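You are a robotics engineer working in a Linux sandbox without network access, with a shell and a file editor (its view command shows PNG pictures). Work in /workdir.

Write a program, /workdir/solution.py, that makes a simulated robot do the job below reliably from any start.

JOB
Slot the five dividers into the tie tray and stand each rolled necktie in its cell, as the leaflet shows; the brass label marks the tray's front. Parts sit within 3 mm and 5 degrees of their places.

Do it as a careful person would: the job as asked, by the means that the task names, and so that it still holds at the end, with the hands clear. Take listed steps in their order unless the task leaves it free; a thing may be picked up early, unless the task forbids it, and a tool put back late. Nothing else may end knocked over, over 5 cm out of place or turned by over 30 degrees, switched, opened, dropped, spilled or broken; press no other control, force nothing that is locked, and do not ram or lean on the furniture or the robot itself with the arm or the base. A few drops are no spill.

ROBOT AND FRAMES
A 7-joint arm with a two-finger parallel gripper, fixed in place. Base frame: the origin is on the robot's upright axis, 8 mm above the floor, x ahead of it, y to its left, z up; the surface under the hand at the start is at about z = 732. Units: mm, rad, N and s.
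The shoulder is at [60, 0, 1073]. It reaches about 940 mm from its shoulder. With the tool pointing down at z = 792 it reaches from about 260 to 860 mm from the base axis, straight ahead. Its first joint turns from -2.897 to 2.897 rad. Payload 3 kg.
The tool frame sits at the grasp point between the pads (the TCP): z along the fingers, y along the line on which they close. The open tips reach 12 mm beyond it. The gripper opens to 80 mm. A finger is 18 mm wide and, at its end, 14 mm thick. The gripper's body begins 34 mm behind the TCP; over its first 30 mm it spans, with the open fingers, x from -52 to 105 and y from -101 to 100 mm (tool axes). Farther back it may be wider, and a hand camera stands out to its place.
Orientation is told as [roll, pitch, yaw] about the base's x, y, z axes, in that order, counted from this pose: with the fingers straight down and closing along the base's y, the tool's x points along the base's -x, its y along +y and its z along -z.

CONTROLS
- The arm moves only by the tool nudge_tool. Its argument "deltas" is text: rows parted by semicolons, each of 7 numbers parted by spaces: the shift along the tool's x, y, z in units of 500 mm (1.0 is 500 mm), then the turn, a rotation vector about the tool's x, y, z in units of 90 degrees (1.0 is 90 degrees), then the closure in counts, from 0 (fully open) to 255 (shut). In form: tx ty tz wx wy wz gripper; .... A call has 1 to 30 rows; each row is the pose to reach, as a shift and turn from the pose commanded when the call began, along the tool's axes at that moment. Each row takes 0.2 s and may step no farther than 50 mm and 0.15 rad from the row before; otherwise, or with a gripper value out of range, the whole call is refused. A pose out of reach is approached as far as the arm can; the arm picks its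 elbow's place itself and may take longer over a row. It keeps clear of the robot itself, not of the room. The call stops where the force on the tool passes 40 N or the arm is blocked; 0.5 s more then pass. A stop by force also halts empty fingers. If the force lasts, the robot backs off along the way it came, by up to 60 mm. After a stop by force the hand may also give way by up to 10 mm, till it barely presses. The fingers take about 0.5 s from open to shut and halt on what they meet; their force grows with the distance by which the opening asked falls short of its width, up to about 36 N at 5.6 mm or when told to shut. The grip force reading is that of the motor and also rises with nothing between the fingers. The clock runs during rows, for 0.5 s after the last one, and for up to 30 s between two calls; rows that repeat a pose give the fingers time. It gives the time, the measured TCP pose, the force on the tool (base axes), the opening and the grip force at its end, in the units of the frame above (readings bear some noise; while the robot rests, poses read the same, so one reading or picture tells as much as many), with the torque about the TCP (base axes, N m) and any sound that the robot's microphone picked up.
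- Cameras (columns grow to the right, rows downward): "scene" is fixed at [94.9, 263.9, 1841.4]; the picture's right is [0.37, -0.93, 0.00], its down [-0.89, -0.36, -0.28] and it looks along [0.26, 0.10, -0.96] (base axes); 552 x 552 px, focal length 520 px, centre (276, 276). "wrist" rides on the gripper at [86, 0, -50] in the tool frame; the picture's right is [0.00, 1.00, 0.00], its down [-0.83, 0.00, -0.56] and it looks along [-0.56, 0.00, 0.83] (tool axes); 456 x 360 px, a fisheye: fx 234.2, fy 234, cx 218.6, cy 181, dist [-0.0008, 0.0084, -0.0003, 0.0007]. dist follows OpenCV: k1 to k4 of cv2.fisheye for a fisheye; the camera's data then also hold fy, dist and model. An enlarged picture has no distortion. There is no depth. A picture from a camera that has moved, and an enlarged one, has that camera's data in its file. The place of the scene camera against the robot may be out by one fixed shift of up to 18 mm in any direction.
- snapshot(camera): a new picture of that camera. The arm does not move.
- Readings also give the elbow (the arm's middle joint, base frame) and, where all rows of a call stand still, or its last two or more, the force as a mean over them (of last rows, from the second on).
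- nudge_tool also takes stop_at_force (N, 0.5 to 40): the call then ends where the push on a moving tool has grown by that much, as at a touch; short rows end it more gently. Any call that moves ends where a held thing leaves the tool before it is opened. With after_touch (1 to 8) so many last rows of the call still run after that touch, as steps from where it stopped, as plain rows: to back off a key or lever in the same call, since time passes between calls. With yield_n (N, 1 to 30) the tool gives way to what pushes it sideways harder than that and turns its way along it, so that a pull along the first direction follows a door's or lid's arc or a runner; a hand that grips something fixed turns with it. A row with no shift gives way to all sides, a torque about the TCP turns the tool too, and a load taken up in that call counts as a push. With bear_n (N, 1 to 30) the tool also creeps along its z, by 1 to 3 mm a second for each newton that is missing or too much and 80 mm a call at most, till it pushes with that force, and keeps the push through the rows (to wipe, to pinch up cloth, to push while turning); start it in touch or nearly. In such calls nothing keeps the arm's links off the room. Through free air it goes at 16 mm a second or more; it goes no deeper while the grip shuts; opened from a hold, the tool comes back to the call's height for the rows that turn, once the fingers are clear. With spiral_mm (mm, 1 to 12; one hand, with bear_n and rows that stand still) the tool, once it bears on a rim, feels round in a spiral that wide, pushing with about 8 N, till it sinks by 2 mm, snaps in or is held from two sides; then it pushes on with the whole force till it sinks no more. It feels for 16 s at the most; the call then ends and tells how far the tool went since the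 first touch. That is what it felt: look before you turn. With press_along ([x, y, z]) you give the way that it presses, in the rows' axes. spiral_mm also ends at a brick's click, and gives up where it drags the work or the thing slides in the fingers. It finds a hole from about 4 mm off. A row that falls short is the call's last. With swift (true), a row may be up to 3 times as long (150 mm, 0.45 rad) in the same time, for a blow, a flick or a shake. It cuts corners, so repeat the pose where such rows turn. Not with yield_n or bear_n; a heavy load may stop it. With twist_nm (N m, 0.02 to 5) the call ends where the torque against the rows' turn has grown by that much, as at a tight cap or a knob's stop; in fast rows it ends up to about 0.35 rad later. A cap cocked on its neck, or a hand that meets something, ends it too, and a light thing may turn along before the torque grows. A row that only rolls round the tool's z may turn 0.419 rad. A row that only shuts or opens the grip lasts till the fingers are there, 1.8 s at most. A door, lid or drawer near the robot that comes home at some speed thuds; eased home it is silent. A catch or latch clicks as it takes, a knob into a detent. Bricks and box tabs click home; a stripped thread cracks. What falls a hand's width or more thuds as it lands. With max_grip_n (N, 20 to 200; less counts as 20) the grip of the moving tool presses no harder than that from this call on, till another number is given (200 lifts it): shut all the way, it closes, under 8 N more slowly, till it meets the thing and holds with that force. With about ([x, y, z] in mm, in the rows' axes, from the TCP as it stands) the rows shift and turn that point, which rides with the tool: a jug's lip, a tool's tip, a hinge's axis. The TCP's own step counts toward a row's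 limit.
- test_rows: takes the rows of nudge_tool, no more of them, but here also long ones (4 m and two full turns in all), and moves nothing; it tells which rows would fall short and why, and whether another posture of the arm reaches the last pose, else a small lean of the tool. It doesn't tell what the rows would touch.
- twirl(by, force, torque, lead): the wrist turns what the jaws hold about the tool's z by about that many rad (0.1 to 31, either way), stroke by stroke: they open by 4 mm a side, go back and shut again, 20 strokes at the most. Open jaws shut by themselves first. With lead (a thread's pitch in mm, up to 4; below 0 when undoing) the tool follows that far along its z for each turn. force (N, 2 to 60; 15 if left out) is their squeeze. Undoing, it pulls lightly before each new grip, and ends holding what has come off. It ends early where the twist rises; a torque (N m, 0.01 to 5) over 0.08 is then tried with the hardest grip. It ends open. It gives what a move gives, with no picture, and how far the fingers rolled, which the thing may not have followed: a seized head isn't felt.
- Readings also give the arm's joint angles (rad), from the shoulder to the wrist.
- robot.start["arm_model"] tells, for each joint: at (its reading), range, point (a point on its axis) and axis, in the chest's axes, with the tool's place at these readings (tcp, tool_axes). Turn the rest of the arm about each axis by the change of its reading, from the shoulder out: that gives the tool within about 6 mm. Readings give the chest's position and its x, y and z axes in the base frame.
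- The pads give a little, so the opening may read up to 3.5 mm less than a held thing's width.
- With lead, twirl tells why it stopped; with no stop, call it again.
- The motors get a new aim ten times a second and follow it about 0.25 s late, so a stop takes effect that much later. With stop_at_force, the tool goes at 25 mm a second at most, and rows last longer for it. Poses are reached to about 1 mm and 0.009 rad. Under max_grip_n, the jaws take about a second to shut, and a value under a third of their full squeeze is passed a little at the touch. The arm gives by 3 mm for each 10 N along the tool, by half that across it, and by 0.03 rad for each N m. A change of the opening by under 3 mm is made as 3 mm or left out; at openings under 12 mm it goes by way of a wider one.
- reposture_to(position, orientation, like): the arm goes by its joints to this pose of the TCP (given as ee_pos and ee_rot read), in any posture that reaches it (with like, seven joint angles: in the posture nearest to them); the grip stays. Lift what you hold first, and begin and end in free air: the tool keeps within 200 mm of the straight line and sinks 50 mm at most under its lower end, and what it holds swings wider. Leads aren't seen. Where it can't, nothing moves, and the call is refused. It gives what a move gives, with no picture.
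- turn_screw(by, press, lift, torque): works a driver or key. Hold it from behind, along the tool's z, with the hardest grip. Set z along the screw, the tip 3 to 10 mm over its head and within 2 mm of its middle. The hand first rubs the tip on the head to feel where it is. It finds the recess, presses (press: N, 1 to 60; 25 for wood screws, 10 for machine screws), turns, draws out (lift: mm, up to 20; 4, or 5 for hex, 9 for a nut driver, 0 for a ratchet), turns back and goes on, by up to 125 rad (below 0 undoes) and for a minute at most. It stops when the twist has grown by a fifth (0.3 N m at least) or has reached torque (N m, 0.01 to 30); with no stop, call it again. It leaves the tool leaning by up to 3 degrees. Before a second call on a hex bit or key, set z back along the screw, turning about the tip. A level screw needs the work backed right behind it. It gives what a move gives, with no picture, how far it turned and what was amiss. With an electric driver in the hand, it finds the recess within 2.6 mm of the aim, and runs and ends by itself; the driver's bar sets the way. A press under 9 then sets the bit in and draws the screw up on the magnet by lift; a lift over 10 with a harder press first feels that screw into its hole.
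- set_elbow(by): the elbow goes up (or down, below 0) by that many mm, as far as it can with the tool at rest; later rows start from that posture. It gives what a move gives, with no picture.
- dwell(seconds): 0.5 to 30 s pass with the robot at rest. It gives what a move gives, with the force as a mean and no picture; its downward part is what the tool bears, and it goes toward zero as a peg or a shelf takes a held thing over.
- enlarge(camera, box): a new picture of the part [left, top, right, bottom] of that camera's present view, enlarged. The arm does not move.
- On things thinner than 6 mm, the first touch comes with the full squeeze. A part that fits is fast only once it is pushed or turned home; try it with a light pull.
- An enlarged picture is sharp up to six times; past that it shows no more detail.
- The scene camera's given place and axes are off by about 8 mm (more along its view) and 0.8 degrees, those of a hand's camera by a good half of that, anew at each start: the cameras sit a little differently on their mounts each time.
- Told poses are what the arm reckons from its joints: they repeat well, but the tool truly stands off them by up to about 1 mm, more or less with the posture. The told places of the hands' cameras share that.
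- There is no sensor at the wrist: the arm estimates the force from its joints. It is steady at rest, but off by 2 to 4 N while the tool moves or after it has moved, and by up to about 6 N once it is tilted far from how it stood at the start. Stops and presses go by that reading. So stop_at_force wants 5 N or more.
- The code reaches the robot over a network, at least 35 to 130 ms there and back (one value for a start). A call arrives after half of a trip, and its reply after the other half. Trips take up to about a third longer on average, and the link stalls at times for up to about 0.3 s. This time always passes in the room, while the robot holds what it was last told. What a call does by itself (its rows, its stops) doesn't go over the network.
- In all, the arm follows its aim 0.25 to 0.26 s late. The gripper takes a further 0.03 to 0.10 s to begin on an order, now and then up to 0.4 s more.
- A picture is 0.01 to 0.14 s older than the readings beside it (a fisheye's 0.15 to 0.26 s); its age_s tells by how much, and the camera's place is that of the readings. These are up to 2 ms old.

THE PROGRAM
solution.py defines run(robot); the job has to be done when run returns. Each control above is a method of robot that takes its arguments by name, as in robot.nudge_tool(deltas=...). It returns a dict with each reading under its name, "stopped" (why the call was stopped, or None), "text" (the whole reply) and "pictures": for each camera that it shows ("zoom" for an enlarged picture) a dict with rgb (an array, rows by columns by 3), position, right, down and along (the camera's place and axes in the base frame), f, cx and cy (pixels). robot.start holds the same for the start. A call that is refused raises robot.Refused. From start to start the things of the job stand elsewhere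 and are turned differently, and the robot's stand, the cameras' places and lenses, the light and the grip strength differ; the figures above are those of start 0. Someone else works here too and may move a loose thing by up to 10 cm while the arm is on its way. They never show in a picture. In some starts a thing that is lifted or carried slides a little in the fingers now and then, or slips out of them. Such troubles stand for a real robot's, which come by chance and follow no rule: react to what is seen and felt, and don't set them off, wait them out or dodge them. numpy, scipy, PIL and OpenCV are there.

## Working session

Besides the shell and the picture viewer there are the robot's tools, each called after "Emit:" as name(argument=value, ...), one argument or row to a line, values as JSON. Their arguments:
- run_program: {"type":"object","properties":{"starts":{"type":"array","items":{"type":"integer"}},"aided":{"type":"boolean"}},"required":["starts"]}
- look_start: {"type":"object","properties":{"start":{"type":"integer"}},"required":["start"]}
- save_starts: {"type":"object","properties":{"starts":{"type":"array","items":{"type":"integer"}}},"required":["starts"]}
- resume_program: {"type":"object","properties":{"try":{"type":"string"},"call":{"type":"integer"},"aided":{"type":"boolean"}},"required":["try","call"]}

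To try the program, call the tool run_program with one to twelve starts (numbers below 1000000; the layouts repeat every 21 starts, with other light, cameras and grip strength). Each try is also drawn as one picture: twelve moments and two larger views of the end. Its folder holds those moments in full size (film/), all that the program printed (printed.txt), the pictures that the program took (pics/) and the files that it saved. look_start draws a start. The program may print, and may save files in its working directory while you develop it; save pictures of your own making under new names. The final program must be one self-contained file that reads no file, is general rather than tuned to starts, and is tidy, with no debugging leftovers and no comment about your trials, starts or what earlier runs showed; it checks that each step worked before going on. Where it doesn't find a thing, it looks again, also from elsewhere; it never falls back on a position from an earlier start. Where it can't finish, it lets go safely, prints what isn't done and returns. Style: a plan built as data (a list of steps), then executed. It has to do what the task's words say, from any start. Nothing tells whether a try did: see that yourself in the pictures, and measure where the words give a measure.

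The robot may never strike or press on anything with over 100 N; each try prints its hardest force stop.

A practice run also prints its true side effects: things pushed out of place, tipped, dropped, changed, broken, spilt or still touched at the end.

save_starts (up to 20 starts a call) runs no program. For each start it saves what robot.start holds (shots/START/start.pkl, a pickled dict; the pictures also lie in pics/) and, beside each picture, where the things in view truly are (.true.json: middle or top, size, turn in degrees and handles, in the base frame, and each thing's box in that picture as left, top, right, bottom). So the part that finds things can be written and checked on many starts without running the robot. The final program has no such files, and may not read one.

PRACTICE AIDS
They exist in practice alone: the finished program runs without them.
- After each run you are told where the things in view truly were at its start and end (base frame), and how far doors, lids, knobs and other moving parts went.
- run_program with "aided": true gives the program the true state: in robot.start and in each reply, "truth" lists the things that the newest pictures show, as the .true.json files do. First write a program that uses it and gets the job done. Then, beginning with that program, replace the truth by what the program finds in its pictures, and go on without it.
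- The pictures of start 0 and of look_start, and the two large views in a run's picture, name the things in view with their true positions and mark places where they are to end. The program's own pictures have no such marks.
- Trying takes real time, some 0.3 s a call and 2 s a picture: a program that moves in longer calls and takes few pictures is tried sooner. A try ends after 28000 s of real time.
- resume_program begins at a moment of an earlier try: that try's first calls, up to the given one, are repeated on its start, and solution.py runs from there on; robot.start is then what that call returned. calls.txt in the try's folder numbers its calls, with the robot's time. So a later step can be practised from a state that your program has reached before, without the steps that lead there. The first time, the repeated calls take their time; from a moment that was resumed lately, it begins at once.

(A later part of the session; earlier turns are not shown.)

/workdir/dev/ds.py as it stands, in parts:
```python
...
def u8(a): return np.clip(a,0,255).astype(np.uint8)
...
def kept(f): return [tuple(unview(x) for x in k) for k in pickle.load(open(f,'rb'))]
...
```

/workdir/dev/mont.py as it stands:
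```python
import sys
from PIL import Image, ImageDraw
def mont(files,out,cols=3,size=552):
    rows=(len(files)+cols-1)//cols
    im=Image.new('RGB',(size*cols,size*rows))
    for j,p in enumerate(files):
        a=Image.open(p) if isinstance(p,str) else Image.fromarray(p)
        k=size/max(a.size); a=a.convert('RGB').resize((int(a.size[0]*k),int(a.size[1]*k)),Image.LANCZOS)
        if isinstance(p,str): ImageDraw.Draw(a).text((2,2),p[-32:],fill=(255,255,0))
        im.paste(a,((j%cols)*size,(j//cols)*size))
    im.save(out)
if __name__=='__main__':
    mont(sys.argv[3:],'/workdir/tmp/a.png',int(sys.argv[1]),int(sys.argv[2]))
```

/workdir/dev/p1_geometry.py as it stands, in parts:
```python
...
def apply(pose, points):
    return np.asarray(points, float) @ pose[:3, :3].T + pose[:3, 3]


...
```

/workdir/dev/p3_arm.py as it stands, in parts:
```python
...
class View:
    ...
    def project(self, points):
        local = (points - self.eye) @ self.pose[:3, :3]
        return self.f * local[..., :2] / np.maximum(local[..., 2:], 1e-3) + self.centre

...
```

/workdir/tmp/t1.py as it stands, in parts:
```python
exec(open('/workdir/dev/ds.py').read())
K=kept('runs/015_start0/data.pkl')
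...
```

```bash
cd /workdir && sed -n 1,330p dev/p7_job.py
```

```text
# ---------------------------------------------------------------- grips and motions

CARRY = 78.0                                # a carried part's height over the table, clear of the ties
END_TO_GRIP = 81.5                          # a held divider's near end stays in the camera's view
FACE_OPENING, EDGE_OPENING, TIE_OPENING = 26.0, 44.0, 64.0
CAGE = 14.0                                 # an opening in which a divider stands loose but cannot fall
IN_PADS = np.array([1, 0, 1, 0, 1, 0])      # the shifts and turns that closing pads do not square up
ROLL = 0.3

# A divider goes in leaning, so that one lower edge finds the slots: first its near end, which is drawn
# against wall and rib, then its far end. Rows: gap of the near end from its wall; that end's shift
# toward the rib and height over the rim; the same for the far end; the lean.
OVER_SLOTS = (2.2, 0.3, 8.0, 0.0, 16.0, ROLL)
INTO_SLOTS = [(2.2, 0.3, -2.0, 0.0, 6.0, ROLL),
              (-1.0, 3.0, -3.5, 0.0, 4.0, ROLL),
              (-1.5, 2.8, -3.5, 0.0, -2.0, ROLL),
              (-1.5, 2.8, -3.5, 3.0, -3.5, ROLL),
              (-1.2, 3.4, -6.0, 3.6, -6.0, 0.0),
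              (-1.0, 3.4, -12.0, 3.6, -12.0, 0.0)]
HOME = (-1.0, 3.4, -33.0, 3.6, -33.0, 0.0)

# A fallen divider is laid across the tray's rim, where one pad tips it up on its lower edge.
# Rows: the divider's slope, the hand's lean, the opening, and the pad's distance from the divider.
RIM_STANDS = [shift(12, 0, RIM) @ turn(z=np.pi / 2), shift(126, 0, RIM) @ turn(z=-np.pi / 2)]
TIPPING = [(0.0, 0.58, 80, 10), (0.0, 0.58, 80, -1), (0.3, 0.58, 80, -1), (0.6, 0.55, 80, -1),
           *[(0.85, 0.45, opening, -1) for opening in np.linspace(80, CAGE, 7)],
           (1.15, 0.2, CAGE, -1), (1.4, 0.0, CAGE, 0)]

# Grips on a tie, the best first: the hand's angle to the tie's axis, and the TCP's distance
# from that axis and below the tie's top.
TIE_STYLES = [(0, 0, 12), (0.2, 0, 12), (0.4, 0, 12), (0.6, 0, 11), (0.75, 3, 9), (0.8, 9, 7), (0.8, 14, 6),
              (1.05, 6, 22), (1.05, 13, 22), (1.57, 8, 30), (-1.57, 8, 30), (1.57, 20, 30), (-1.57, 20, 30),
              (2.1, 6, 38), (2.62, 0, 48)]


def divider_grip(divider):
    return shift(END_TO_GRIP - divider.length / 2, 0, DIVIDER_HEIGHT - 8) @ DOWN


def fallen_divider_grips(divider):
    """Sets of grips on a divider in any pose, the best first, each with the width that it holds."""
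    marks = np.linspace(-1, 1, 11) * (divider.length / 2 - 12)
    for roll, lean in ((0, 0), (0.25, 0), (0, 0.3), (0.5, 0), (0.4, 0.3), (0, 0.6), (0.4, 0.6)):
        turns = [turn(x=way) @ turn(z=flip) for way in {roll, -roll} for flip in (0, np.pi)]
        tips = 12 * np.cos(lean) + 9.5 * np.sin(lean)
        for depth in (18, 10):
            yield 4, [shift(x, 0, DIVIDER_HEIGHT) @ way @ shift(z=tips - depth) @ turn(y=lean) @ DOWN
                      for x in marks for way in turns]
        for depth in (5, 3, 1.3):
            yield 32, [shift(x, 0, DIVIDER_HEIGHT / 2) @ turn(x=side * np.pi / 2) @ way
                       @ shift(z=tips - depth - 16 * np.sin(roll)) @ turn(y=lean) @ DOWN
                       for x in marks for side in (-1, 1) for way in turns]


def slotting_pose(divider, side, stage):
    """The divider's pose at a stage of going in, in the frame of its final place."""
    gap, near_y, near_z, far_y, far_z, roll = stage
    length = divider.length
    return (shift(gap - length / 2 - 0.5, side * near_y, DIVIDER_HEIGHT + near_z)
            @ turn(z=side * (far_y - near_y) / length) @ turn(y=(near_z - far_z) / length)
            @ turn(x=-side * roll) @ shift(length / 2, -2 * side, 0))


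def sloping_pose(slope):
    """A divider that is tipped over its lower edge, in the frame in which it would stand."""
    return shift(y=-2) @ turn(x=np.pi / 2 - slope) @ shift(y=2)


def tipping_hand(stage, flip):
    """The hand's pose at a stage of tipping a divider up, in the frame in which that will stand."""
    slope, lean, opening, gap = stage
    edge = apply(sloping_pose(slope), [0, -2, DIVIDER_HEIGHT]) - [0, gap, 0]
    return shift(*edge) @ turn(x=lean) @ shift(0, opening / 2, 1) @ turn(z=flip) @ DOWN


def tie_grips(lean, back, depth):
    return [turn(z=angle) @ shift(back * np.sign(lean), 0, -depth) @ turn(y=lean) @ DOWN
            for angle in np.arange(48) * np.pi / 24]


# ---------------------------------------------------------------- the steps of the job

class Job(Bench):

    def __init__(self, robot):
        super().__init__(robot)
        self.drawn = 0.0                    # how far the rack has been drawn toward the robot
        self.grip_views = []                # spots on the held part, with their pictures as it was taken

    def survey(self):
        self.rests.update({divider: ("rack", divider.in_rack) for divider in DIVIDERS})
        self.find_tray()
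        self.find_leaflet()
        self.calibrate_camera()
        self.find_leaflet()
        self.find_rack()
        self.find_ties()
        self.find_front()
        self.known_table = spatial.Delaunay([box.pose[:2, 3] for box in self.obstacles()])

    # ------------------------------------------------------------ handling any part

    def above(self, pose, height=HOVER):
        return shift(z=self.table + height - pose[2, 3]) @ pose

    def choose_grip(self, grips, opening, need, places, *skip):
        """The grip that leaves the hand room at all places and turns it least; None if none has the room needed."""
        grips = [grip for grip in grips if all((place @ grip)[2, 2] < -0.3 and in_reach(place @ grip, 0.15) for place in places)]
        if not grips:
            return None
        hands = [[place @ grip for grip in grips] for place in places]
        rooms = np.min([self.room(poses, opening, *skip) for poses in hands], axis=0)
        polar = np.array([[to_polar(pose) for pose in poses] for poses in hands])
        effort = (0.5 * np.abs(polar[..., 5]) + 6 * norm(polar[..., 3:5])).sum(0) + 0.01 * norm(np.array(grips)[:, :3, 3])
        merit = np.where(rooms > need, np.minimum(rooms, 9) - effort, -np.inf)
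        return grips[merit.argmax()] if rooms.max() > need else None

    def lower(self, goal, slack):
        """Goes down to the goal, slowly over the last stretch, where a touch ends the move too."""
        self.move(shift(z=slack) @ goal, pace=5, stop_at_force=10)
        self.arm.line(goal, pace=1, free=False, stop_at_force=7)

    def close_on(self, part, pose, grip, width):
        self.arm.jaws(0)
        if abs(self.arm.width - width) > 2 + 0.15 * width:
            raise Trouble(f"the {part.name} is not between the fingers")
        held = step_pose(pose_step(inv(self.arm.pose) @ pose @ grip) * IN_PADS) @ inv(grip)
        self.rests[part] = "hand", held
        spots = [held] if part in TIES else [held @ shift(x - part.length / 2, 0, DIVIDER_HEIGHT) for x in (7, 58)]
        self.grip_views = [(spot, self.look_at_grip(spot)) for spot in spots]
        log("held", part.name, self.arm.width, off(self, part, self.pose_of(part))); maybe_slide(self)  #dev

    def look_at_grip(self, spot):
        half = 26 if self.held in TIES else 8
        return self.arm.look(apply(self.arm.pose @ spot, square_grid(half, half)))

    def has_slid(self):
        compare = tie_has_slid if self.held in TIES else divider_has_slid
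        return any(compare(view, self.look_at_grip(spot), spot) for spot, view in self.grip_views)

    def at_carry_height(self, hand):
        lowest = self.held.box.at(hand @ self.rests[self.held][1]).skin(300)[:, 2].min()
        return shift(z=max(self.table + CARRY - lowest, 0)) @ hand

    def lift(self):
        start, end = self.arm.aim, self.at_carry_height(self.arm.aim)
        if end[2, 3] > start[2, 3] + 3:
            self.move(*[shift(z=rise) @ start for rise in (2, 5, 9, 15) if start[2, 3] + rise < end[2, 3]], end, pace=15)

    def hand_for(self, pose):
        """The hand pose that puts the held part in a pose of the tray's frame."""
        return self.frames["tray"] @ pose @ inv(self.rests[self.held][1])

    def carry_over_tray(self, pose):
        self.lift()
        self.travel(self.at_carry_height(self.hand_for(pose)))
        self.sight("tray")

    def release(self, holder, pose):
        self.rests[self.held] = holder, pose
        self.arm.jaws(self.arm.width + 12)
        self.move(self.above(self.arm.aim), pace=15)

    # ------------------------------------------------------------ dividers

    def rack_pose(self, divider, rack):
        """The divider's frame in the rack, turned so that its grip lies on the robot's side."""
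        ways = [rack @ divider.in_rack @ turn(z=flip) for flip in (0, np.pi)]
        ways = [way for way in ways if abs(to_polar(way @ DOWN)[5] - SPIN_MIDDLE) < SPIN_RANGE - 0.2]
        return max(ways, key=lambda way: reach_left(way @ divider_grip(divider)))

    def grasp_in_rack(self, divider, grip):
        self.arm.opening = FACE_OPENING
        self.travel(self.above(self.rack_pose(divider, self.frames["rack"]) @ grip))
        self.sight("rack")
        pose = self.rack_pose(divider, self.frames["rack"])
        self.move(pose @ shift(self.arm.camera[0, 3] - divider.length / 2, 0, DIVIDER_HEIGHT + 45) @ DOWN)
        pose = self.sight_end(divider, pose, 10)
        self.move(shift(z=28) @ pose @ grip)
        self.move(pose @ grip, pace=5, stop_at_force=10)
        self.close_on(divider, pose, grip, 4)

    def slide_rack(self, distance):
        """Draws the rack along its rails, by the foremost divider."""
        handle, rack = DIVIDERS[-1], self.frames["rack"]
        skin = np.concatenate([box.skin(10) for box in RACK + self.contents("rack")])
        way = [rack @ shift(y=-step) for step in np.linspace(0, distance, 8)]
        if clearance(way, skin, self.obstacles("rack", *self.parts_in("rack"))).min() < 1:
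            raise Trouble("something stands in the rack's way")
        self.grasp_in_rack(handle, shift(z=DIVIDER_HEIGHT - 8) @ DOWN)
        rack, start = self.frames["rack"], shift(z=1) @ self.arm.aim
        self.arm.line(start, shift(*-distance * rack[:3, 1]) @ start, pace=5, stop_at_force=12)
        moved = (start - self.arm.aim)[:3, 3] @ rack[:3, 1]
        self.frames["rack"], self.drawn = rack @ shift(y=-moved), self.drawn + moved
        self.release("rack", handle.in_rack)
        self.sight("rack")
        if abs(moved - distance) > 3:
            raise Trouble("the rack did not slide all the way")

    def draw_rack_near(self, divider):
        for distance in range(0, 200, 10):
            grip = self.rack_pose(divider, self.frames["rack"] @ shift(y=-distance)) @ divider_grip(divider)
            if reach_left(grip) > (12 if distance else 5):
                if distance:
                    self.slide_rack(distance)
                return

    def put_rack_back(self):
        if self.drawn > 5:
            self.slide_rack(-self.drawn)

    def tipping_places(self, divider):
        """The stands on the rim, each with a turn of the hand, at which there is room to tip a divider up."""
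        for stand, flip in itertools.product(RIM_STANDS, (0, np.pi)):
            hands = [self.frames["tray"] @ stand @ tipping_hand(stage, flip) for stage in TIPPING]
            if all(in_reach(hand, 0.15) and self.room([hand], stage[2], divider)[0] > 1 for hand, stage in zip(hands, TIPPING)):
                yield stand, flip

    def grasp_fallen_divider(self, divider):
        pose = self.pose_of(divider)
        flat = [shift(z=6) @ self.frames["tray"] @ stand @ sloping_pose(0) for stand, _ in self.tipping_places(divider)]
        for width, grips in fallen_divider_grips(divider):
            opening = FACE_OPENING if width == 4 else EDGE_OPENING
            for places in [[pose]] if width == 4 else [[pose, place] for place in flat]:
                grip = self.choose_grip(grips, opening, -0.5, places, divider)
                if grip is not None:
                    log("fallen grip", width, S(grip), self.room([pose @ grip], opening, divider))  #dev
                    self.arm.opening = opening
                    self.travel(self.above(pose @ grip @ shift(z=-20)))
                    self.move(pose @ grip @ shift(z=-20), pace=10)
                    self.move(pose @ grip @ shift(z=-4), pace=3, stop_at_force=10)
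                    self.arm.line(pose @ grip @ shift(z=1), pace=0.6, free=False, stop_at_force=6)
                    self.close_on(divider, pose, grip, width)
                    return
        raise Trouble(f"the hand has no room to take the fallen {divider.name}")

    def tip_divider_up(self, divider):
        """Lays a divider that is held by its edges across the rim and raises it between the fingers."""
        for stand, flip in self.tipping_places(divider):
            flat = stand @ sloping_pose(0)
            if in_reach(self.hand_for(flat)):
                break
        else:
            raise Trouble(f"there is no room to raise the {divider.name}")
        self.carry_over_tray(flat)
        self.lower(shift(z=4) @ self.hand_for(flat), 6)
        self.release("loose", self.frames["tray"] @ flat)
        hands = [self.frames["tray"] @ stand @ tipping_hand(stage, flip) for stage in TIPPING]
        self.arm.opening = FULL_OPEN
        self.travel(self.above(hands[0]))
        self.move(shift(z=25) @ hands[0], pace=10)
        for hand, (_, _, opening, _) in zip(hands, TIPPING):
            self.arm.opening = opening
            self.move(hand, pace=3, stop_at_force=12)
            keep("tip", self.arm.window((-.7, -.6), (.7, .7)))  #dev
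        return stand @ turn(z=flip)

    def stand_divider_on_rim(self, divider):
        """Stands a divider that is held by its faces across the rim."""
        held = self.rests[divider][1]
        grip = inv(held @ turn(z=np.pi * (held[0, 0] > 0)))
        self.rests[divider] = "hand", inv(step_pose(pose_step(grip @ DOWN) * IN_PADS) @ DOWN)
        stands = [stand @ turn(z=flip) for stand in RIM_STANDS for flip in (0, np.pi)]
        stand = max(stands, key=lambda stand: (in_reach(self.hand_for(stand), 0.15),
                                               min(self.room([self.hand_for(stand)], CAGE)[0], 5)))
        self.carry_over_tray(stand)
        self.lower(self.hand_for(stand), 25)
        return stand

    def renew_grip(self, divider):
        """Takes a held divider anew as it stands on the rim: squarely, and at the right distance from its end."""
        stand = self.tip_divider_up(divider) if self.arm.width > CAGE else self.stand_divider_on_rim(divider)
        pose, grip = self.frames["tray"] @ stand, divider_grip(divider)
        self.rests[divider] = "loose", pose
        self.arm.jaws(CAGE)
        for span in (16, 6):
            self.move(pose @ grip, pace=3, stop_at_force=12)
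            pose = self.sight_end(divider, pose, span)
        self.move(pose @ grip, pace=3)
        self.close_on(divider, pose, grip, 4)

    def insert_divider(self, divider):
        def pose(flip, side, stage):
            return divider.in_tray @ turn(z=flip) @ slotting_pose(divider, side, stage)

        def merit(way):
            hands = [self.hand_for(pose(*way, stage)) for stage in (OVER_SLOTS, INTO_SLOTS[3], HOME)]
            return (all(in_reach(hand, 0.15) for hand in hands),
                    min(self.room(hands, 4, *DIVIDERS).min(), 11) - 3 * abs(to_polar(hands[0])[5]))

        way = max(itertools.product((0, np.pi), (-1, 1)), key=merit)
        self.carry_over_tray(shift(z=85) @ pose(*way, HOME))
        if self.has_slid():
            raise Trouble(f"the {divider.name} has slid in the fingers")
        self.move(self.hand_for(pose(*way, OVER_SLOTS)), pace=10)
        self.move(*[self.hand_for(pose(*way, stage)) for stage in INTO_SLOTS], pace=1, free=False, stop_at_force=20)
        self.move(shift(z=2.5) @ self.hand_for(pose(*way, HOME)), pace=3, free=False, stop_at_force=20)
        self.arm.line(self.hand_for(pose(*way, HOME)), pace=1, free=False, stop_at_force=10)
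        if self.has_slid():
            raise Trouble(f"the {divider.name} has slid in the fingers")
        self.release("tray", divider.in_tray)

    def check_divider(self, divider):
        """Makes sure that both ends of a divider are in their slots."""
        self.sight("tray")
        spin = to_polar(self.arm.aim)[5]
        self.travel(*self.vantages(self.box_of(divider).pose[:3, 3], 250, [spin, 0], 0.45, 0.1))
        view = self.sight("tray")
        ends = [self.pose_of(divider) @ turn(z=flip) @ shift(-divider.length / 2, 0, DIVIDER_HEIGHT) for flip in (0, np.pi)]
        for end in ends:
            found, contrast = find_end(self.arm.look(apply(end, square_grid(20, 20))), end, 4)
            log("check end", contrast, S(inv(end) @ found)[:2])  #dev
            if contrast < 0.1 or norm((found - end)[:3, 3]) > 2.5:
                self.lose(divider)
                raise Trouble(f"the {divider.name} does not sit in its slots")

    def slot_divider(self, divider):
        if self.holder(divider) == "loose":
            self.grasp_fallen_divider(divider)
        if self.holder(divider) == "hand":
            self.renew_grip(divider)
        if self.holder(divider) == "rack":
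            self.draw_rack_near(divider)
            self.grasp_in_rack(divider, divider_grip(divider))
        if self.holder(divider) == "hand":
            self.insert_divider(divider)
            self.check_divider(divider)

    # ------------------------------------------------------------ ties
```

```bash
cd /workdir && sed -n 330,545p dev/p7_job.py; cat dev/devtail.py dev/build.sh dev/ds.py
```

```text
    def grip_for(self, tie, *skip):
        """The best grip that the hand has room for, if possible one that also suits the tie's cell."""
        here, cell = self.pose_of(tie), self.frames["tray"] @ tie.in_tray
        for style, places in [(TIE_STYLES[0], [here, cell])] + [(style, [here]) for style in TIE_STYLES]:
            grip = self.choose_grip(tie_grips(*style), TIE_OPENING, 1.5, places, tie, *skip)
            if grip is not None:
                log("style", style, len(places))  #dev
                return grip
        return None

    def make_room(self, tie):
        """Moves the tie that is most in the way of taking this one."""
        others = [other for other in self.parts_in("table") if other is not tie]
        grip = self.grip_for(tie, *others)
        if grip is None:
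            raise Trouble(f"the hand cannot get at the {tie.name}")
        hand, skin = self.pose_of(tie) @ grip, hand_skin(TIE_OPENING)
        for other in sorted(others, key=lambda other: clearance([hand], skin, [self.box_of(other)])[0]):
            if self.grip_for(other) is not None:
                self.grasp_tie(other)
                self.park_tie(other)
                return

    def grasp_tie(self, tie):
        self.arm.opening = TIE_OPENING
        self.travel(self.above(self.pose_of(tie) @ self.grip_for(tie), 120))
        found = self.examine_tie(self.pose_of(tie))
        if found:
            self.rests[tie] = self.holder(tie), found.pose
        elif self.holder(tie) == "table":
            raise Trouble(f"the {tie.name} is not where it was")
        if self.new_ties(self.arm.window(*WIDE[0]), [self.pose_of(other) for other in self.parts_in("table")]):
            raise Trouble("a tie has been moved")
        pose, grip = self.pose_of(tie), self.grip_for(tie)
        if grip is None:
            raise Trouble(f"the hand has no room to take the {tie.name}")
        if norm(pose_step(inv(self.arm.aim) @ pose @ grip)[3:]) > 0.3:
            self.travel(self.above(pose @ grip, 120))
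        self.move(shift(z=36) @ pose @ grip)
        self.move(pose @ grip, pace=5, stop_at_force=10)
        self.close_on(tie, pose, grip, 2 * TIE_RADIUS)

    def free_spots(self, near):
        """Points on the table with room round them, the handiest first."""
        grid = apply(shift(*near[:2], self.table + 15), square_grid(600, 15)).reshape(-1, 3)
        radius = norm(grid[:, :2] - SHOULDER[:2])
        grid = grid[(self.known_table.find_simplex(grid[:, :2]) >= 0) & (radius > 380) & (radius < 720)]
        things = self.obstacles() + [Box((-142, -108, 0), (142, 108, RIM), self.frames["tray"]),
                                     Box((-82, -118, 0), (82, 118, RIM), self.frames["rack"])]
        gap = np.min([box.distance(grid) for box in things], axis=0)
        grid, gap = grid[gap > 42], gap[gap > 42]
        return grid[np.argsort(norm(grid - near) - 6 * np.minimum(gap, 70)), :2]

    def park_tie(self, tie):
        """Stands the held tie on a free spot or, if the grip does not allow that, lays it there with its top to the robot."""
        held = self.rests[tie][1]
        lean = np.arctan2(held[0, 2], -held[2, 2])
        stands = -0.55 < lean < 1.2
        tilt = lean if stands else lean - np.sign(lean) * np.pi / 2
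        spins = np.arange(-1.4, 3.2, 0.35) if stands else np.array([0, -0.5, 0.5, -1, 1]) + np.pi * (lean < 0)
        spins = sorted(spins, key=lambda spin: abs(spin - to_polar(self.arm.aim)[5]))
        self.lift()
        for spot in self.free_spots(self.arm.aim[:3, 3]):
            middle = np.r_[spot, self.table + (TIE_HEIGHT / 2 if stands else TIE_RADIUS)]
            hands = [turn(z=bearing(spot) + spin) @ turn(y=tilt) @ DOWN for spin in spins]
            hands = [shift(*middle - (hand @ held @ tie.box.pose)[:3, 3]) @ hand for hand in hands]
            for hand, room in zip(hands, self.room(hands, TIE_OPENING)):
                if room > 3 and in_reach(hand, 0.15) and self.try_travel(self.at_carry_height(hand)):
                    log("park", lean, to_polar(hand), room)  #dev
                    self.move(shift(z=40) @ hand, pace=10)
                    self.lower(shift(z=-3) @ hand, 18)
                    self.release(*self.settle(tie, hand @ held))
                    return
        raise Trouble(f"there is no free spot for the {tie.name}")

    def seat_tie(self, tie):
        """Stands the held tie in its cell, or parks it for a better grip."""
        hand = self.hand_for(tie.in_tray)
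        if hand[2, 2] < -0.995 and in_reach(hand) and self.room([hand], TIE_OPENING)[0] > 0.5:
            self.carry_over_tray(tie.in_tray)
            if not self.has_slid():
                self.move(shift(z=38) @ self.hand_for(tie.in_tray), pace=15)
                self.lower(self.hand_for(tie.in_tray), 3)
                self.release("tray", tie.in_tray)
                return
        self.park_tie(tie)

    def check_tie(self, tie, distance, angle):
        """Looks at a tie in its cell; if it is off by more than that, it counts as loose again."""
        found = self.examine_tie(self.pose_of(tie))
        if not found:
            self.lose(tie)
            raise Trouble(f"the {tie.name} does not stand in its cell")
        miss = pose_step(inv(self.pose_of(tie)) @ found.pose)
        log("SEAT", S(inv(self.pose_of(tie)) @ found.pose), found.tail_is_sure)  #dev
        if norm(miss[:3]) > distance or found.tail_is_sure and norm(miss[3:]) > angle:
            self.rests[tie] = "loose", found.pose

    def stand_tie(self, tie):
        if self.held not in (None, tie):
            self.park_tie(self.held)
        for _ in range(12):
            if self.holder(tie) is None:
                self.find_stray(tie)
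            elif self.holder(tie) == "hand":
                self.seat_tie(tie)
            elif self.holder(tie) != "tray" and self.grip_for(tie) is None:
                self.make_room(tie)
            elif self.holder(tie) != "tray":
                self.grasp_tie(tie)
            else:
                if norm((self.arm.aim - self.pose_of(tie))[:2, 3]) > 20:
                    self.travel(*self.vantages(self.pose_of(tie)[:3, 3], 180))
                self.sight("tray")
                self.check_tie(tie, 1.8, 0.07)
                if self.holder(tie) == "tray":
                    return
        raise Trouble(f"the {tie.name} did not come to stand in its cell")

    # ------------------------------------------------------------ finishing and mishaps

    def inspect(self):
        """Looks at all ties once more and puts right any that has been nudged since."""
        self.travel(*self.vantages(apply(self.frames["tray"], [0, 0, RIM]), 260, [0, 1], 0.45, 0.1))
        self.sight("tray")
        for tie in TIES:
            if self.holder(tie) == "tray":
                self.check_tie(tie, 2.6, np.pi)
        for tie in TIES:
            if self.holder(tie) != "tray":
                self.stand_tie(tie)

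    def withdraw(self):
        self.travel(from_polar(self.ahead, 450, self.table + 300))

    def get_clear(self):
        """Notes whether the hand has lost its part, and raises it."""
        if self.held:
            self.arm.jaws(0)
            if self.arm.width < 1.5:
                log("LOST", self.held.name, S(self.arm.pose)[:3])  #dev
                self.lose(self.held)
        if not self.held:
            self.arm.jaws(max(self.arm.opening, min(self.arm.width + 12, TIE_OPENING)))
        if self.arm.aim[2, 3] < self.table + HOVER - 5:
            self.move(self.above(self.arm.aim), pace=5, stop_at_force=20)

    def regroup(self):
        """After a mishap: finds everything anew that may have been moved or have fallen."""
        self.get_clear()
        if self.known_table is None:
            return
        for part in self.parts_in("loose"):
            self.lose(part)
        save_state(self)  #dev
        self.find_again("tray")
        if any(self.holder(divider) != "tray" for divider in DIVIDERS):
            self.find_again("rack")
        for part in self.parts_in(None):
            self.find_stray(part)
        self.find_ties()
        for part in self.parts_in(None):
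            self.find_stray(part)

    def give_up(self):
        """Puts down what the hand holds and takes the hand away."""
        self.get_clear()
        part = self.held
        if part in TIES:
            self.park_tie(part)
        elif part:
            place = RIM_STANDS[0] @ sloping_pose(0 if self.arm.width > CAGE else np.pi / 2)
            place = max((place, turn(z=np.pi) @ place), key=lambda place: in_reach(self.hand_for(place)))
            self.travel(self.at_carry_height(self.hand_for(place)))
            self.lower(self.hand_for(place), 25)
            self.release("loose", self.frames["tray"] @ place)
        self.withdraw()


PLAN = [("look over the table", Job.survey, ()),
        *[(f"slot in the {divider.name}", Job.slot_divider, (divider,)) for divider in DIVIDERS[:-1]],
        ("put the rack back", Job.put_rack_back, ()),
        (f"slot in the {DIVIDERS[-1].name}", Job.slot_divider, (DIVIDERS[-1],)),
        *[(f"stand the {tie.name} in its cell", Job.stand_tie, (tie,)) for tie in TIES],
        ("check the filled tray", Job.inspect, ()),
        ("take the hand away", Job.withdraw, ())]
ATTEMPTS = 6


def carry_out(job, title, action, arguments):
    """Tries a step until it has worked; False if it never does."""
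    for attempt in range(ATTEMPTS):
        try:
            if attempt:
                job.regroup()
            action(job, *arguments)
            return True
        except (Trouble, job.arm.robot.Refused) as trouble:
            log("TROUBLE", trouble); trouble = str(trouble)[:75]  #dev
            print(f"{title}: {trouble}")
    return False


def run(robot):
    job = Job(robot)
    STATE["job"] = job  #dev
    for number, step in enumerate(PLAN):
        log("==", step[0])  #dev
        if not carry_out(job, *step):
            carry_out(job, "let go", Job.give_up, ())
            print("Not done:", "; ".join(title for title, _, _ in PLAN[number:]))
            return
    print("Done.")


import pickle, time
np.set_printoptions(precision=2, suppress=True, linewidth=200)
KEPT = []; STATE = {"truth": None, "calls": 0, "t0": time.time()}
def S(p): return (pose_step(p) * [1, 1, 1, 57.3, 57.3, 57.3]).round(1)
def log(*a):
    print(f"[{STATE['calls']}]", *[round(float(x), 2) if isinstance(x, (float, np.floating)) else x for x in a], file=open("log.txt", "a"))
def keep(*k):
    KEPT.append(tuple({a: b for a, b in x.__dict__.items() if a != "soft"} | {"blinds": [(b.half, b.pose) for b in x.blinds], "rgb": x.rgb.astype(np.uint8), "call": STATE["calls"]} if isinstance(x, View) else x for x in k))
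def truth(job, part, near=None):
    T = STATE["truth"]
    if not T: return None
    key = part if isinstance(part, str) else ("necktie" if "tie" in part.name else " ".join(part.name.split()[1:]))
    key = {"tie": "necktie"}.get(key, key)
    if near is None: near = job.pose_of(part)[:3, 3]
    T = [t for t in T if key in t["name"]]
    return min(T, key=lambda t: norm(np.array(t["centre"]) - near)) if T else None
def off(job, part, pose):
    name = part if isinstance(part, str) else part.name
    mid = apply(pose, [0, -1, 19] if name == "tray" else [0, 0, -30] if "tie" in name else [0, 0, 16])
    t = truth(job, part, mid)
    if not t or norm(mid - t["centre"]) > 45: return "-"
    a = wrap(yaw_of(pose) - np.radians(t["yaw"]))
    if "divider" in name: a = wrap(2 * a) / 2
    return f"ERR{(mid - t['centre']).round(1)} {np.degrees(a):.1f} tilt {t.get('tilt')}"
FAULT = {"Divider": 0, "Tie": 0, "slide": 0, "left": 99}; RNG = np.random.default_rng()
def save_state(job):
    names = lambda d: {k.name: v for k, v in d.items()}
    d = {k: v for k, v in job.__dict__.items() if k not in ("arm", "rests", "tints", "last_seen", "grip_views", "known_table")}
    arm = {k: v for k, v in job.arm.__dict__.items() if k not in ("robot",)}
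    arm["lens"] = dict(arm["lens"], rgb=np.zeros_like(arm["lens"]["rgb"])); arm["reading"] = {k: v for k, v in arm["reading"].items() if k not in ("pictures", "truth")}
    pickle.dump((d, arm, names(job.rests), names(job.tints), names(job.last_seen), job.known_table.points), open(f"state{STATE['calls']}.pkl", "wb"))
def load_state(robot, blob):
    import base64, zlib
    d, arm, rests, tints, seen, points = pickle.loads(zlib.decompress(base64.b64decode(blob)))
    parts = {p.name: p for p in DIVIDERS + TIES}; back = lambda d: {parts[k]: v for k, v in d.items()}
    job = Job.__new__(Job); job.__dict__.update(d, rests=back(rests), tints=back(tints), last_seen=back(seen), grip_views=[], known_table=spatial.Delaunay(points))
    job.arm = Arm.__new__(Arm); job.arm.__dict__.update(arm, robot=robot); STATE["job"] = job
    return job
def maybe_slide(job):
    part = job.held; first = part not in STATE.setdefault("taken", set()); STATE["taken"].add(part)
    STATE["drop"] = RNG.uniform(25, 420) if first and FAULT["left"] > 0 and RNG.random() < FAULT[type(part).__name__] else None
    if first and RNG.random() < FAULT["slide"]:
        step = step_pose([RNG.uniform(-3, 3), 0, -RNG.uniform(1, 8), 0, RNG.uniform(-.06, .06), 0]); log("INJECT slide", S(step))
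        job.arm.jaws(job.arm.width + 10); job.move(job.arm.aim @ step, pace=3); job.arm.jaws(0)
class Spy:
    def __init__(self, robot): self.r = robot; self.start = robot.start; self.Refused = robot.Refused
    def __getattr__(self, name):
        def call(**k):
            dropped = False
            if name == "nudge_tool" and STATE.get("drop") and STATE["job"].held:
                rows = np.array([r.split() for r in k["deltas"].split(";")], float)
                way = np.cumsum(norm(np.diff(np.vstack([[0, 0, 0], rows[:, :3] * 500]), axis=0))); STATE["drop"], at = STATE["drop"] - way[-1], np.argmax(way > STATE["drop"])
                if STATE["drop"] <= 0:
                    rows = np.vstack([rows[:min(at + 2, 25)], np.tile(rows[min(at + 1, len(rows) - 1, 24)], (5, 1))]); rows[at:-3, 6] = round(255 * (1 - (STATE["job"].arm.width + 9) / 80))
                    k = {"deltas": "; ".join(" ".join(f"{v:.7f}" for v in r[:6]) + f" {int(r[6])}" for r in rows)}; dropped = True; STATE["drop"] = None; FAULT["left"] -= 1
            t = time.time(); out = getattr(self.r, name)(**k); STATE["calls"] += 1; STATE.setdefault("T", {}).setdefault(name, []).append(time.time() - t)
            if dropped: out["stopped"] = "INJECTED"
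            if out.get("truth"): STATE["truth"] = out["truth"]
            if out.get("stopped") or any(w in out["text"] for w in ("thud", "click", "sound")): log("!!", name, out.get("ee_pos"), out.get("ft_force"), str(out.get("stopped"))[:70], "thud" * ("thud" in out["text"]))
            return out
        return call
_run = run
def run(robot):
    try: _run(Spy(robot))
    finally:
        log("real", time.time() - STATE["t0"], "cpu", time.process_time(), {k: (len(v), round(sum(v))) for k, v in STATE["T"].items()})
        pickle.dump(KEPT, open("data.pkl", "wb"))
#!/bin/bash
# build.sh dev|final
cd /workdir
if [ "$1" = final ]; then cat dev/p[0-9]*.py | grep -v '#dev$' > solution.py; else cat dev/p[0-9]*.py dev/devtail.py $2 > solution.py; fi
python3 -m py_compile solution.py
import glob,pickle,sys,time
sys.path.insert(0,'/workdir/dev')
from mont import mont
for _f in sorted(glob.glob('/workdir/dev/p[0-9]*.py')): exec(compile(open(_f).read(),_f,'exec'))
FILES=sorted(['/workdir/runs/008_start105/data.pkl']+glob.glob('/workdir/runs/009*/data.pkl')+glob.glob('/workdir/runs/010*/data.pkl'),key=lambda f:f.split('start')[1])
def load(f):
    d=pickle.load(open(f,'rb')); d['id']=int(f.split('start')[1].split('/')[0])
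    d['V']={k:[View(p,np.eye(4),p['tool'],[] if p['tool'] is None else [b.at(p['tool']) for b in hand_boxes(p['width'])[:5]]) for p in v] for k,v in d['views'].items()}
    t=d['truth'][0]; d['z']=t['foot_top_z'][0]
    d['tray']=shift(*t['centre'][:2],d['z'])@turn(z=np.radians(t['yaw']))
    dv=[t for t in d['truth'] if 'divider' in t['name']]
    d['rack']=shift(*np.mean([t['centre'][:2] for t in dv],0),d['z'])@turn(z=np.radians(dv[0]['yaw']))
    return d
def u8(a): return np.clip(a,0,255).astype(np.uint8)
np.set_printoptions(precision=2,suppress=True,linewidth=200)
def draw(view,boxes,others=(),tone=None,reach=1.5,k=2,spacing=4.):
    im=cv2.resize(u8(view.rgb),None,fx=k,fy=k,interpolation=cv2.INTER_CUBIC)
    p,o,d,n=measure_outline(view,boxes,others,reach,tone,spacing)
    for q,e,s in zip((view.project(p)+.5)*k-.5,d,n):
        cv2.circle(im,tuple(int(x*16) for x in q),20,(0,255,0) if abs(e)<.3+2*s else (255,0,0),-1,cv2.LINE_AA,4)
    return im
def cal(d):
    tray,corr,m=calibrate(d['V']['tray'],d['tray'])
    for k,vs in d['V'].items():
        for v in vs:
            if v.tool is not None: v.pose=v.told@corr
    d['fit']=tray; d['corr']=corr; return m
def loadc(f):
    if isinstance(f,int): f=[g for g in FILES if f'start{f}/' in g][0]
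    d=load(f); d['fit'],d['corr']=pickle.load(open('/workdir/dev/cal.pkl','rb'))[d['id']]
    for vs in d['V'].values():
        for v in vs:
            if v.tool is not None: v.pose=v.told@d['corr']
    return d
def unview(x):
    if not(isinstance(x,dict) and 'rgb' in x): return x
    v=View.__new__(View); v.__dict__.update(x); v.rgb=v.rgb.astype(np.float32); v.blinds=[Box(-h,h,p) for h,p in x['blinds']]; return v
def kept(f): return [tuple(unview(x) for x in k) for k in pickle.load(open(f,'rb'))]
def S(p): return pose_step(p)*[1,1,1,1e3,1e3,1e3]
def mosaic(views,frame,half,cell):
    acc=0;w=0
    for v in views:
        im,ok,_=v.flatten(frame,half,cell); acc=acc+im*ok[...,None]; w=w+ok[...,None]
    return acc/np.maximum(w,1)
```

```bash
cd /workdir && for s in 13 14; do echo "#### $s"; grep -v -E "TINT|  tie |guess" runs/019_start$s/log.txt | cut -c1-230 | sed -n '8,70p'; done
```

```text
#### 13
[51]   no tie at [748.07 523.76 808.8 ] 0.17 0.17
[54] sight tray 0.65 0.96 [ 0.4  0.6  0.   0.   0.  -0. ] ERR[ 0.3  0.1 -1.2] 0.0 tilt 0
[54] label 0.8 152 240
[54] == slot in the back long divider
[57] sight rack 0.64 0.77 [ 0.7 -1.8  0.   0.   0.  -0.2] -
[59] end 0.67 [-0.5 -0.8  0.   0.  -0.   0. ] ERR[-0.8 -0.2 -1.2] -0.4 tilt 0
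[64] held back long divider 3.8 ERR[ 0.1 -0.2 -1.2] -0.4 tilt 0
[67] !! nudge_tool [504.2, 547.4, 857.6] [0.7, -0.2, -0.2] INJECTED 
[67] TROUBLE the arm was stopped on its way (INJECTED)
[68] LOST back long divider [504.2 547.4 857.6]
[71]   elbow [0.511, 0.754, 0.473, 1.534, -0.387, 0.953, -1.068] [0.621, 0.719, 0.33, 1.541, -0.264, 0.929, -1.134] 1.1 [ 0.1 -0.2 -0.2 -0.  -0.  -0. ]
[74] sight tray 0.37 0.76 [-0.6 -0.5 -0.  -0.   0.   0.1] ERR[-0.4  0.3 -1.2] 0.1 tilt 0
[75] sight tray 0.45 0.75 [ 0.2 -0.2 -0.  -0.   0.  -0. ] ERR[-0.4 -0.  -1.2] 0.0 tilt 0
[78] sight rack 0.52 0.75 [-0.6  1.1  0.  -0.   0.   0. ] -
[79] sight rack 0.67 0.76 [-0.4 -0.5 -0.  -0.  -0.   0. ] -
[94]    notches [np.float32(0.028725471), np.float32(0.9046957)]
[94] stray back long divider 5 0.72 [440.  653.6 779.1  73.8 -51.6 -38.9] ERR[ 0.3  0.5 -0.3] -0.1 tilt 89
[109]    notches [np.float32(0.8617485), np.float32(0.02845013)]
[109] stray back long divider 5 0.68 [438.9 654.3 782.2 -65.2 -96.2  94.2] ERR[-0.5  0.8  0.2] 0.1 tilt 89
[117]   no tie at [416.88 153.04 808.8 ] 0.19 0.18
[131]   no tie at [748.3  523.68 808.8 ] 0.17 0.17
[131] TROUBLE the hand has no room to take the fallen back long divider
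[134] real 108.25 cpu 21.53 {'test_rows': (30, 7), 'nudge_tool': (40, 49), 'enlarge': (63, 29), 'set_elbow': (1, 0)}
#### 14
[39]   no tie at [537.3  -70.56 788.2 ] 0.16 0.17
[49]   no tie at [ 623.36 -201.9   788.2 ] 0.18 0.16
[53]   no tie at [856.57 256.87 788.2 ] 0.23 0.21
[54]   no tie at [729.07 426.37 788.2 ] 0.2 0.18
[55]   no tie at [717.07 447.37 788.2 ] 0.21 0.21
[58] sight tray 0.73 0.89 [ 0.2  0.6  0.   0.   0.  -0.1] ERR[ 0.6  0.9 -1.8] -0.2 tilt 0
[58] label 1.0 152 240
[58] == slot in the back long divider
[61] sight rack 0.73 0.84 [-0.1 -1.1  0.   0.  -0.   0. ] -
[63] end 0.64 [-0.3  0.  -0.  -0.   0.   0. ] ERR[-0.5 -0.3 -1.8] 0.3 tilt 0
[68] held back long divider 3.9 ERR[-0.6 -0.2 -1.8] 0.2 tilt 0
[72] sight tray 0.65 0.76 [-2.  -0.9  0.  -0.   0.   0.1] ERR[-1.4  1.9 -1.8] -0.2 tilt 0
[73]   slid? 0.5 0.92
[74]   slid? 0.0 0.96
[80]   slid? 0.0 0.97
[81]   slid? 0.0 0.97
[84] sight tray 0.64 0.82 [ 0.4 -1.1  0.   0.   0.   0.2] ERR[-0.9  0.9 -1.8] 0.0 tilt 0
[87] sight tray 0.6 0.93 [ 1.5 -0.1 -0.   0.   0.  -0. ] ERR[ 0.  -0.3 -1.8] -0.0 tilt 0
[88] check end 0.8 [-0.  -0.2]
[89] check end 0.8 [0. 0.]
[89] == slot in the front long divider
[92] sight rack 0.65 0.51 [-0.3  1.2  0.   0.  -0.   0.1] -
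[94] end 0.63 [-0.8  0.7  0.   0.   0.  -0. ] ERR[-0.1  0.5 -1.8] 0.4 tilt 0
[99] held front long divider 3.6 ERR[-0.5  0.2 -1.8] 0.4 tilt 0
[102] !! nudge_tool [435.5, 529.5, 833.8] [0.0, -0.6, 1.6] INJECTED 
[102] TROUBLE the arm was stopped on its way (INJECTED)
[103] LOST front long divider [435.4 529.5 833.7]
[108] sight tray 0.47 0.81 [-0.4 -0.1  0.   0.   0.   0. ] ERR[-0.3 -0.1 -1.8] 0.0 tilt 0
[109] sight tray 0.54 0.83 [ 0.1  0.   0.   0.   0.  -0. ] ERR[-0.3 -0.1 -1.8] -0.0 tilt 0
[112] sight rack 0.6 0.83 [ 1.1  0.6 -0.  -0.   0.   0.1] -
[113] sight rack 0.78 0.87 [-0.1 -0.2  0.  -0.   0.   0.1] -
[128]    notches [np.float32(0.20115332), np.float32(0.7355295)]
[128] stray front long divider 5 0.39 [362.6 608.2 743.2  -1.7  -4.9 -42.1] ERR[-0.5  0.1 -0.9] -0.2 tilt 5
[143]    notches [np.float32(0.24650933), np.float32(0.7664538)]
[143] stray front long divider 5 0.36 [362.5 608.3 743.2  -5.9   2.1 137.8] ERR[-0.5  0.2 -0.8] -0.1 tilt 5
[152]   no tie at [537.63 -70.32 788.2 ] 0.16 0.18
[162]   no tie at [ 622.85 -202.12  788.2 ] 0.18 0.17
[166]   no tie at [715.68 446.15 788.2 ] 0.21 0.22
[167]   no tie at [729.18 425.15 788.2 ] 0.2 0.18
[167] fallen grip 4 [  0.   0.  26.   0. 180.   0.] [23.19]
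[175] held front long divider 3.9 ERR[-0.5  0.2 -0.8] -0.3 tilt 5
[179] sight tray 0.64 0.82 [0.  0.2 0.  0.  0.  0. ] ERR[-0.1  0.  -1.8] 0.0 tilt 0
[184] end 0.45 [ 5.2 -0.5  0.  -0.  -0.  -0. ] ERR[ 3.4  3.8 -1.8] 0.0 tilt 0
[186] end 0.45 [ 2.  -0.2  0.  -0.  -0.  -0. ] ERR[ 5.   5.1 -1.8] 0.0 tilt 0
[190] held front long divider 3.9 ERR[ 4.8  4.3 -1.8] 0.1 tilt 0
[194] sight tray 0.65 0.79 [-2.  -0.3  0.   0.   0.  -0. ] ERR[-1.6  1.3 -1.8] 0.0 tilt 0
[195]   slid? 1.0 0.88
[196]   slid? 0.0 0.98
[200] !! nudge_tool [525.4, 220.8, 778.7] [-0.9, 2.0, -0.2] stopped in row 4: the force on the tool changed by as much as was aske 
[200] TROUBLE the hand was stopped (stopped in row 4: the force on the tool changed by as much as was asked; the commanded pose now lies on the row's line, as far along as the tool got)
[210] real 231.11 cpu 21.36 {'test_rows': (37, 8), 'nudge_tool': (81, 155), 'enlarge': (92, 47)}
```

```bash
cd /workdir && mkdir -p tmp && cat > tmp/e1.py <<'E'
exec(open('/workdir/dev/ds.py').read())
def log(*a): print(*a)
ims=[]
for s in sys.argv[1:]:
  for k in kept(f'/workdir/runs/{s}/data.pkl'):
    if k[0]=='end':
        v,end,found=k[1:]
        im=u8(v.rgb).copy()
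        for fr,c in((end,(255,0,0)),(found,(0,255,0))):
            p=v.project(apply(fr,[[10,-2,0],[0,-2,0],[0,2,0],[10,2,0]]))
            cv2.polylines(im,[np.int32(p*16)],False,c,1,cv2.LINE_AA,4)
        cv2.putText(im,f"{s[4:]} {v.call}",(5,25),0,.8,(255,255,255),2)
        ims.append(im)
mont(ims,'/workdir/tmp/a.png',5,330)
E
python3 tmp/e1.py 019_start14 019_start15 019_start16; for s in 15 16; do echo "#### $s"; grep -v -E "TINT|  tie |guess|no tie|sight tray|sight rack" runs/019_start$s/log.txt | cut -c1-200 | sed -n '8,90p'; done
```

```text
#### 15
[53] == slot in the back long divider
[58] end 0.7 [-0.2 -0.2  0.   0.  -0.  -0. ] ERR[-0.6  0.5 -0.9] -0.4 tilt 0
[63] held back long divider 4.1 ERR[-0.4 -0.3 -0.9] -0.4 tilt 0
[68]   slid? 0.0 0.86
[69]   slid? 0.0 0.96
[70] !! nudge_tool [370.1, 517.2, 821.5] [-0.7, 1.4, -0.4] INJECTED 
[70] TROUBLE the hand was stopped (INJECTED)
[71] LOST back long divider [370.1 517.2 821.5]
[96]    notches [np.float32(0.31249854), np.float32(0.7733626)]
[96] stray back long divider 5 0.33 [341.9 558.  754.7  -8.    3.4 128.7] ERR[-0.4  0.5  0.5] -0.1 tilt 7
[103]   elbow [2.026, 0.461, -0.918, 1.871, 0.536, 1.059, 1.164] [1.644, 0.33, -0.476, 1.888, 0.3, 0.99, 1.311] 1.6 [-0.6 -0.  -0.1  0.1  0.1 -0.1]
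[112]    notches [np.float32(0.16647062), np.float32(0.34405538)]
[112] stray back long divider 5 0.36 [346.6 552.1 755.4  -7.9   3.5 128.7] ERR[ 4.4 -5.4  1.3] -0.1 tilt 7
[133] fallen grip 4 [  0.   0.  26.   0. 180.   0.] [30.]
[141] held back long divider 4.1 ERR[ 4.5 -5.3  1.3] -0.1 tilt 7
[150] end 0.55 [ 6.  -0.5 -0.  -0.  -0.  -0. ] ERR[-1.9 -0.7 -0.9] -0.1 tilt 0
[152] end 0.64 [ 2.5 -0.2 -0.  -0.  -0.  -0. ] ERR[ 0.1  0.8 -0.9] -0.1 tilt 0
[156] held back long divider 4.1 ERR[ 0.2  0.8 -1.9] -0.4 tilt 0
[161]   slid? 0.5 0.85
[162]   slid? 0.0 0.97
[168]   slid? 0.5 0.84
[169]   slid? 0.0 0.96
[176] check end 0.88 [0.  0.2]
[177] check end 0.85 [-0.5 -0.2]
[177] == slot in the front long divider
[182] end 0.56 [-0.5  2.8  0.   0.  -0.  -0. ] ERR[ 0.6  0.4 -0.9] -0.5 tilt 8
[187] held right short divider 4.1 ERR[-0.2 -0.4 -1.9] 0.4 tilt 0
[196] end 0.68 [-0.2 -0.3  0.  -0.  -0.   0. ] ERR[-0.6  0.  -0.9] 0.4 tilt 0
[201] held front long divider 4.1 ERR[-0.4  0.2 -0.9] 0.4 tilt 0
[206]   slid? 0.0 0.88
[207]   slid? 0.0 0.98
[213]   slid? 0.0 0.96
[214]   slid? 0.0 0.98
[221] check end 0.82 [-0.5 -0.2]
[222] check end 0.89 [-0.  -0.5]
[222] == slot in the left short divider
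[227] end 0.62 [-0.5 -1.3  0.   0.  -0.   0. ] ERR[-0.5  0.9 -0.9] 0.8 tilt 7
[232] held left short divider 3.8 ERR[-0.3  0.2 -0.9] -0.4 tilt 0
[237]   slid? 0.5 0.88
[238]   slid? 0.0 0.96
[239] !! nudge_tool [260.9, 572.8, 804.1] [-2.9, -1.4, -0.8] INJECTED 
[239] TROUBLE the hand was stopped (INJECTED)
[240] LOST left short divider [260.9 572.8 804.1]
[265]    notches [np.float32(0.34133115), np.float32(0.231993)]
[265] stray left short divider 5 0.24 [270.9 586.8 769.  -38.9 -13.8  37.3] ERR[-6.6  7.9 27.2] -0.0 tilt 0
[281]    notches [np.float32(0.32869077), np.float32(0.20781562)]
[281] stray left short divider 5 0.24 [270.  586.1 768.9 -43.1 -15.3  36.9] ERR[-8.1  7.8 26.2] -0.0 tilt 0
[294]   elbow [1.632, -0.459, -0.597, 2.697, -0.461, 0.88, -1.333] [1.48, -0.424, -0.443, 2.704, -0.37, 0.852, -1.403] 1.2 [-0.  -0.5  0.  -0.  -0.2  0.1]
[297]    notches [np.float32(0.31178743), np.float32(0.19593422)]
[297] stray left short divider 5 0.17 [ 270.9  582.4  769.7 -162.4  -57.9    4.4] ERR[-1.6 -2.9 -0.1] 0.3 tilt 0
[312]    notches [np.float32(0.1212372), np.float32(0.13218692)]
[312] stray left short divider 5 0.19 [275.5 593.  771.5 168.8  60.3   1.3] ERR[4.8 5.9 1.5] 0.3 tilt 0
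[320]   elbow [1.454, -0.337, -0.585, 2.613, -0.113, 0.815, 1.655] [1.098, -0.29, -0.22, 2.615, 0.054, 0.812, 1.529] 1.4 [ 0.4 -0.  -0.2 -0.   0.1  0.2]
[324]   elbow [1.121, -0.581, -0.412, 2.801, -0.262, 1.0, 0.215] [0.974, -0.555, -0.26, 2.806, -0.164, 0.984, 0.134] 1.1 [-0.   0.3 -0.2  0.1  0.1  0.1]
[330]    notches [np.float32(0.16203919), np.float32(0.18783054)]
[330] stray left short divider 5 0.15 [ 272.2  581.5  770.9 -161.9  -56.3    3.3] ERR[-0.1 -3.4  1.1] -0.7 tilt 0
[335]   elbow [1.234, 0.883, -0.881, 1.122, 0.515, 1.885, -0.284] [0.995, 0.742, -0.433, 1.141, 0.232, 1.812, -0.134] 1.5 [ 0.1 -0.3 -0.1 -0.1  0.1 -0.1]
[339]   elbow [1.283, 0.599, -0.597, 1.539, 0.464, 1.143, 1.241] [1.161, 0.559, -0.435, 1.546, 0.36, 1.117, 1.297] 1.1 [-0.2 -0.   0.1 -0.1 -0.1 -0. ]
[348]    notches [np.float32(0.10759072), np.float32(0.08531787)]
[348] stray left short divider 5 0.14 [320.9 480.9 774.7  36.2  81.2 106.6] -
[358]   elbow [2.255, -0.674, -0.459, 2.854, -0.316, 1.038, 0.26] [2.157, -0.649, -0.356, 2.857, -0.243, 1.021, 0.199] 1.1 [-0.1  0.2  0.2 -0.1  0.2  0.2]
[362]   elbow [2.423, -0.436, -0.771, 2.632, -0.52, 0.899, -1.281] [2.262, -0.387, -0.613, 2.641, -0.424, 0.862, -1.351] 1.1 [ 0.2 -0.4  0.1 -0.  -0.1  0.1]
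[365]    notches [np.float32(0.17026241), np.float32(0.12678057)]
[365] stray left short divider 5 0.1 [ 119.5  665.9  764.8 -152.   -52.8    2.9] -
[370]   elbow [1.372, 0.508, -1.295, 2.096, 0.401, 1.445, -0.353] [1.124, 0.291, -0.997, 2.107, 0.204, 1.386, -0.18] 1.3 [-0.3  0.1 -0.2  0.1 -0.  -0.1]
[374]   elbow [1.08, -0.384, -0.761, 2.611, -0.222, 0.824, 1.737] [0.939, -0.344, -0.618, 2.615, -0.134, 0.813, 1.67] 1.1 [ 0.2  0.4  0.2 -0.2 -0.1  0.1]
[378]   elbow [0.934, -0.724, -0.782, 2.777, -0.532, 1.103, 0.429] [0.442, -0.557, -0.281, 2.803, -0.169, 0.988, 0.133] 1.5 [ 0.1  0.7 -0.3 -0.1  0.3 -0.2]
[384]    notches [np.float32(0.008970415), np.float32(0.009621936)]
[384] stray left short divider 5 0.0 [  0.   0.  32. 180.   0.   0.] -
[391]   elbow [1.234, 0.841, -1.176, 1.593, 0.897, 1.318, 1.019] [0.806, 0.515, -0.532, 1.639, 0.4, 1.096, 1.267] 1.7 [-0.1  0.7 -0.5 -0.   0.   0. ]
[400]    notches [np.float32(0.010289424), np.float32(0.011126056)]
[400] stray left short divider 5 0.0 [  0.   0.  32. 180.   0.   0.] -
[400] TROUBLE the left short divider was not found
[403] real 380.87 cpu 42.96 {'test_rows': (87, 16), 'nudge_tool': (150, 240), 'enlarge': (154, 75), 'set_elbow': (12, 6)}
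#### 16
[54] == slot in the back long divider
[59] end 0.56 [-0.5  0.2  0.   0.   0.   0. ] ERR[ 1.1  1.2 -1.3] -0.2 tilt 0
[64] held back long divider 4.1 ERR[ 1.1  1.2 -1.3] -0.3 tilt 0
[67] !! nudge_tool [628.3, -155.9, 861.9] [2.7, 0.2, -0.1] INJECTED 
[67] TROUBLE the arm was stopped on its way (INJECTED)
[68] LOST back long divider [ 628.3 -155.9  861.9]
[93]    notches [np.float32(0.26392406), np.float32(0.7923209)]
[93] stray back long divider 5 0.34 [ 724.3  -90.2  778.2   12.1    6.4 -136.4] ERR[0.4 1.5 1. ] 0.0 tilt 10
[108]    notches [np.float32(0.20121601), np.float32(0.75349975)]
[108] stray back long divider 5 0.4 [ 724.5  -90.1  777.8   12.1    6.6 -136.4] ERR[0.6 1.6 0.5] -0.0 tilt 10
[130] fallen grip 4 [-24.3   0.   26.  180.   -0.    0. ] [8.9]
[138] held back long divider 4.1 ERR[0.8 1.3 0.5] -0.2 tilt 10
[144] !! nudge_tool [617.8, -132.3, 822.6] [1.1, -0.6, -0.5] stopped in row 15: the force on the tool changed by as much as was ask 
[147] end 0.43 [-0.8 -0.8  0.  -0.  -0.  -0. ] ERR[  0.1   0.6 -11.3] -0.3 tilt 5
[149] end 0.41 [-0.5 -0.8  0.  -0.  -0.  -0. ] ERR[ -0.2   0.9 -11.3] -0.3 tilt 5
[153] held back long divider 4.1 ERR[ -0.6   0.6 -11.3] -0.3 tilt 5
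[158]   slid? -1.0 0.72
[159]   slid? 0.0 0.96
[165]   slid? 0.0 0.82
[166]   slid? 0.5 0.97
[173] check end 0.49 [ 4. -5.]
[173] TROUBLE the back long divider does not sit in its slots
[176] real 168.81 cpu 21.09 {'test_rows': (34, 7), 'nudge_tool': (64, 98), 'enlarge': (78, 41)}
```

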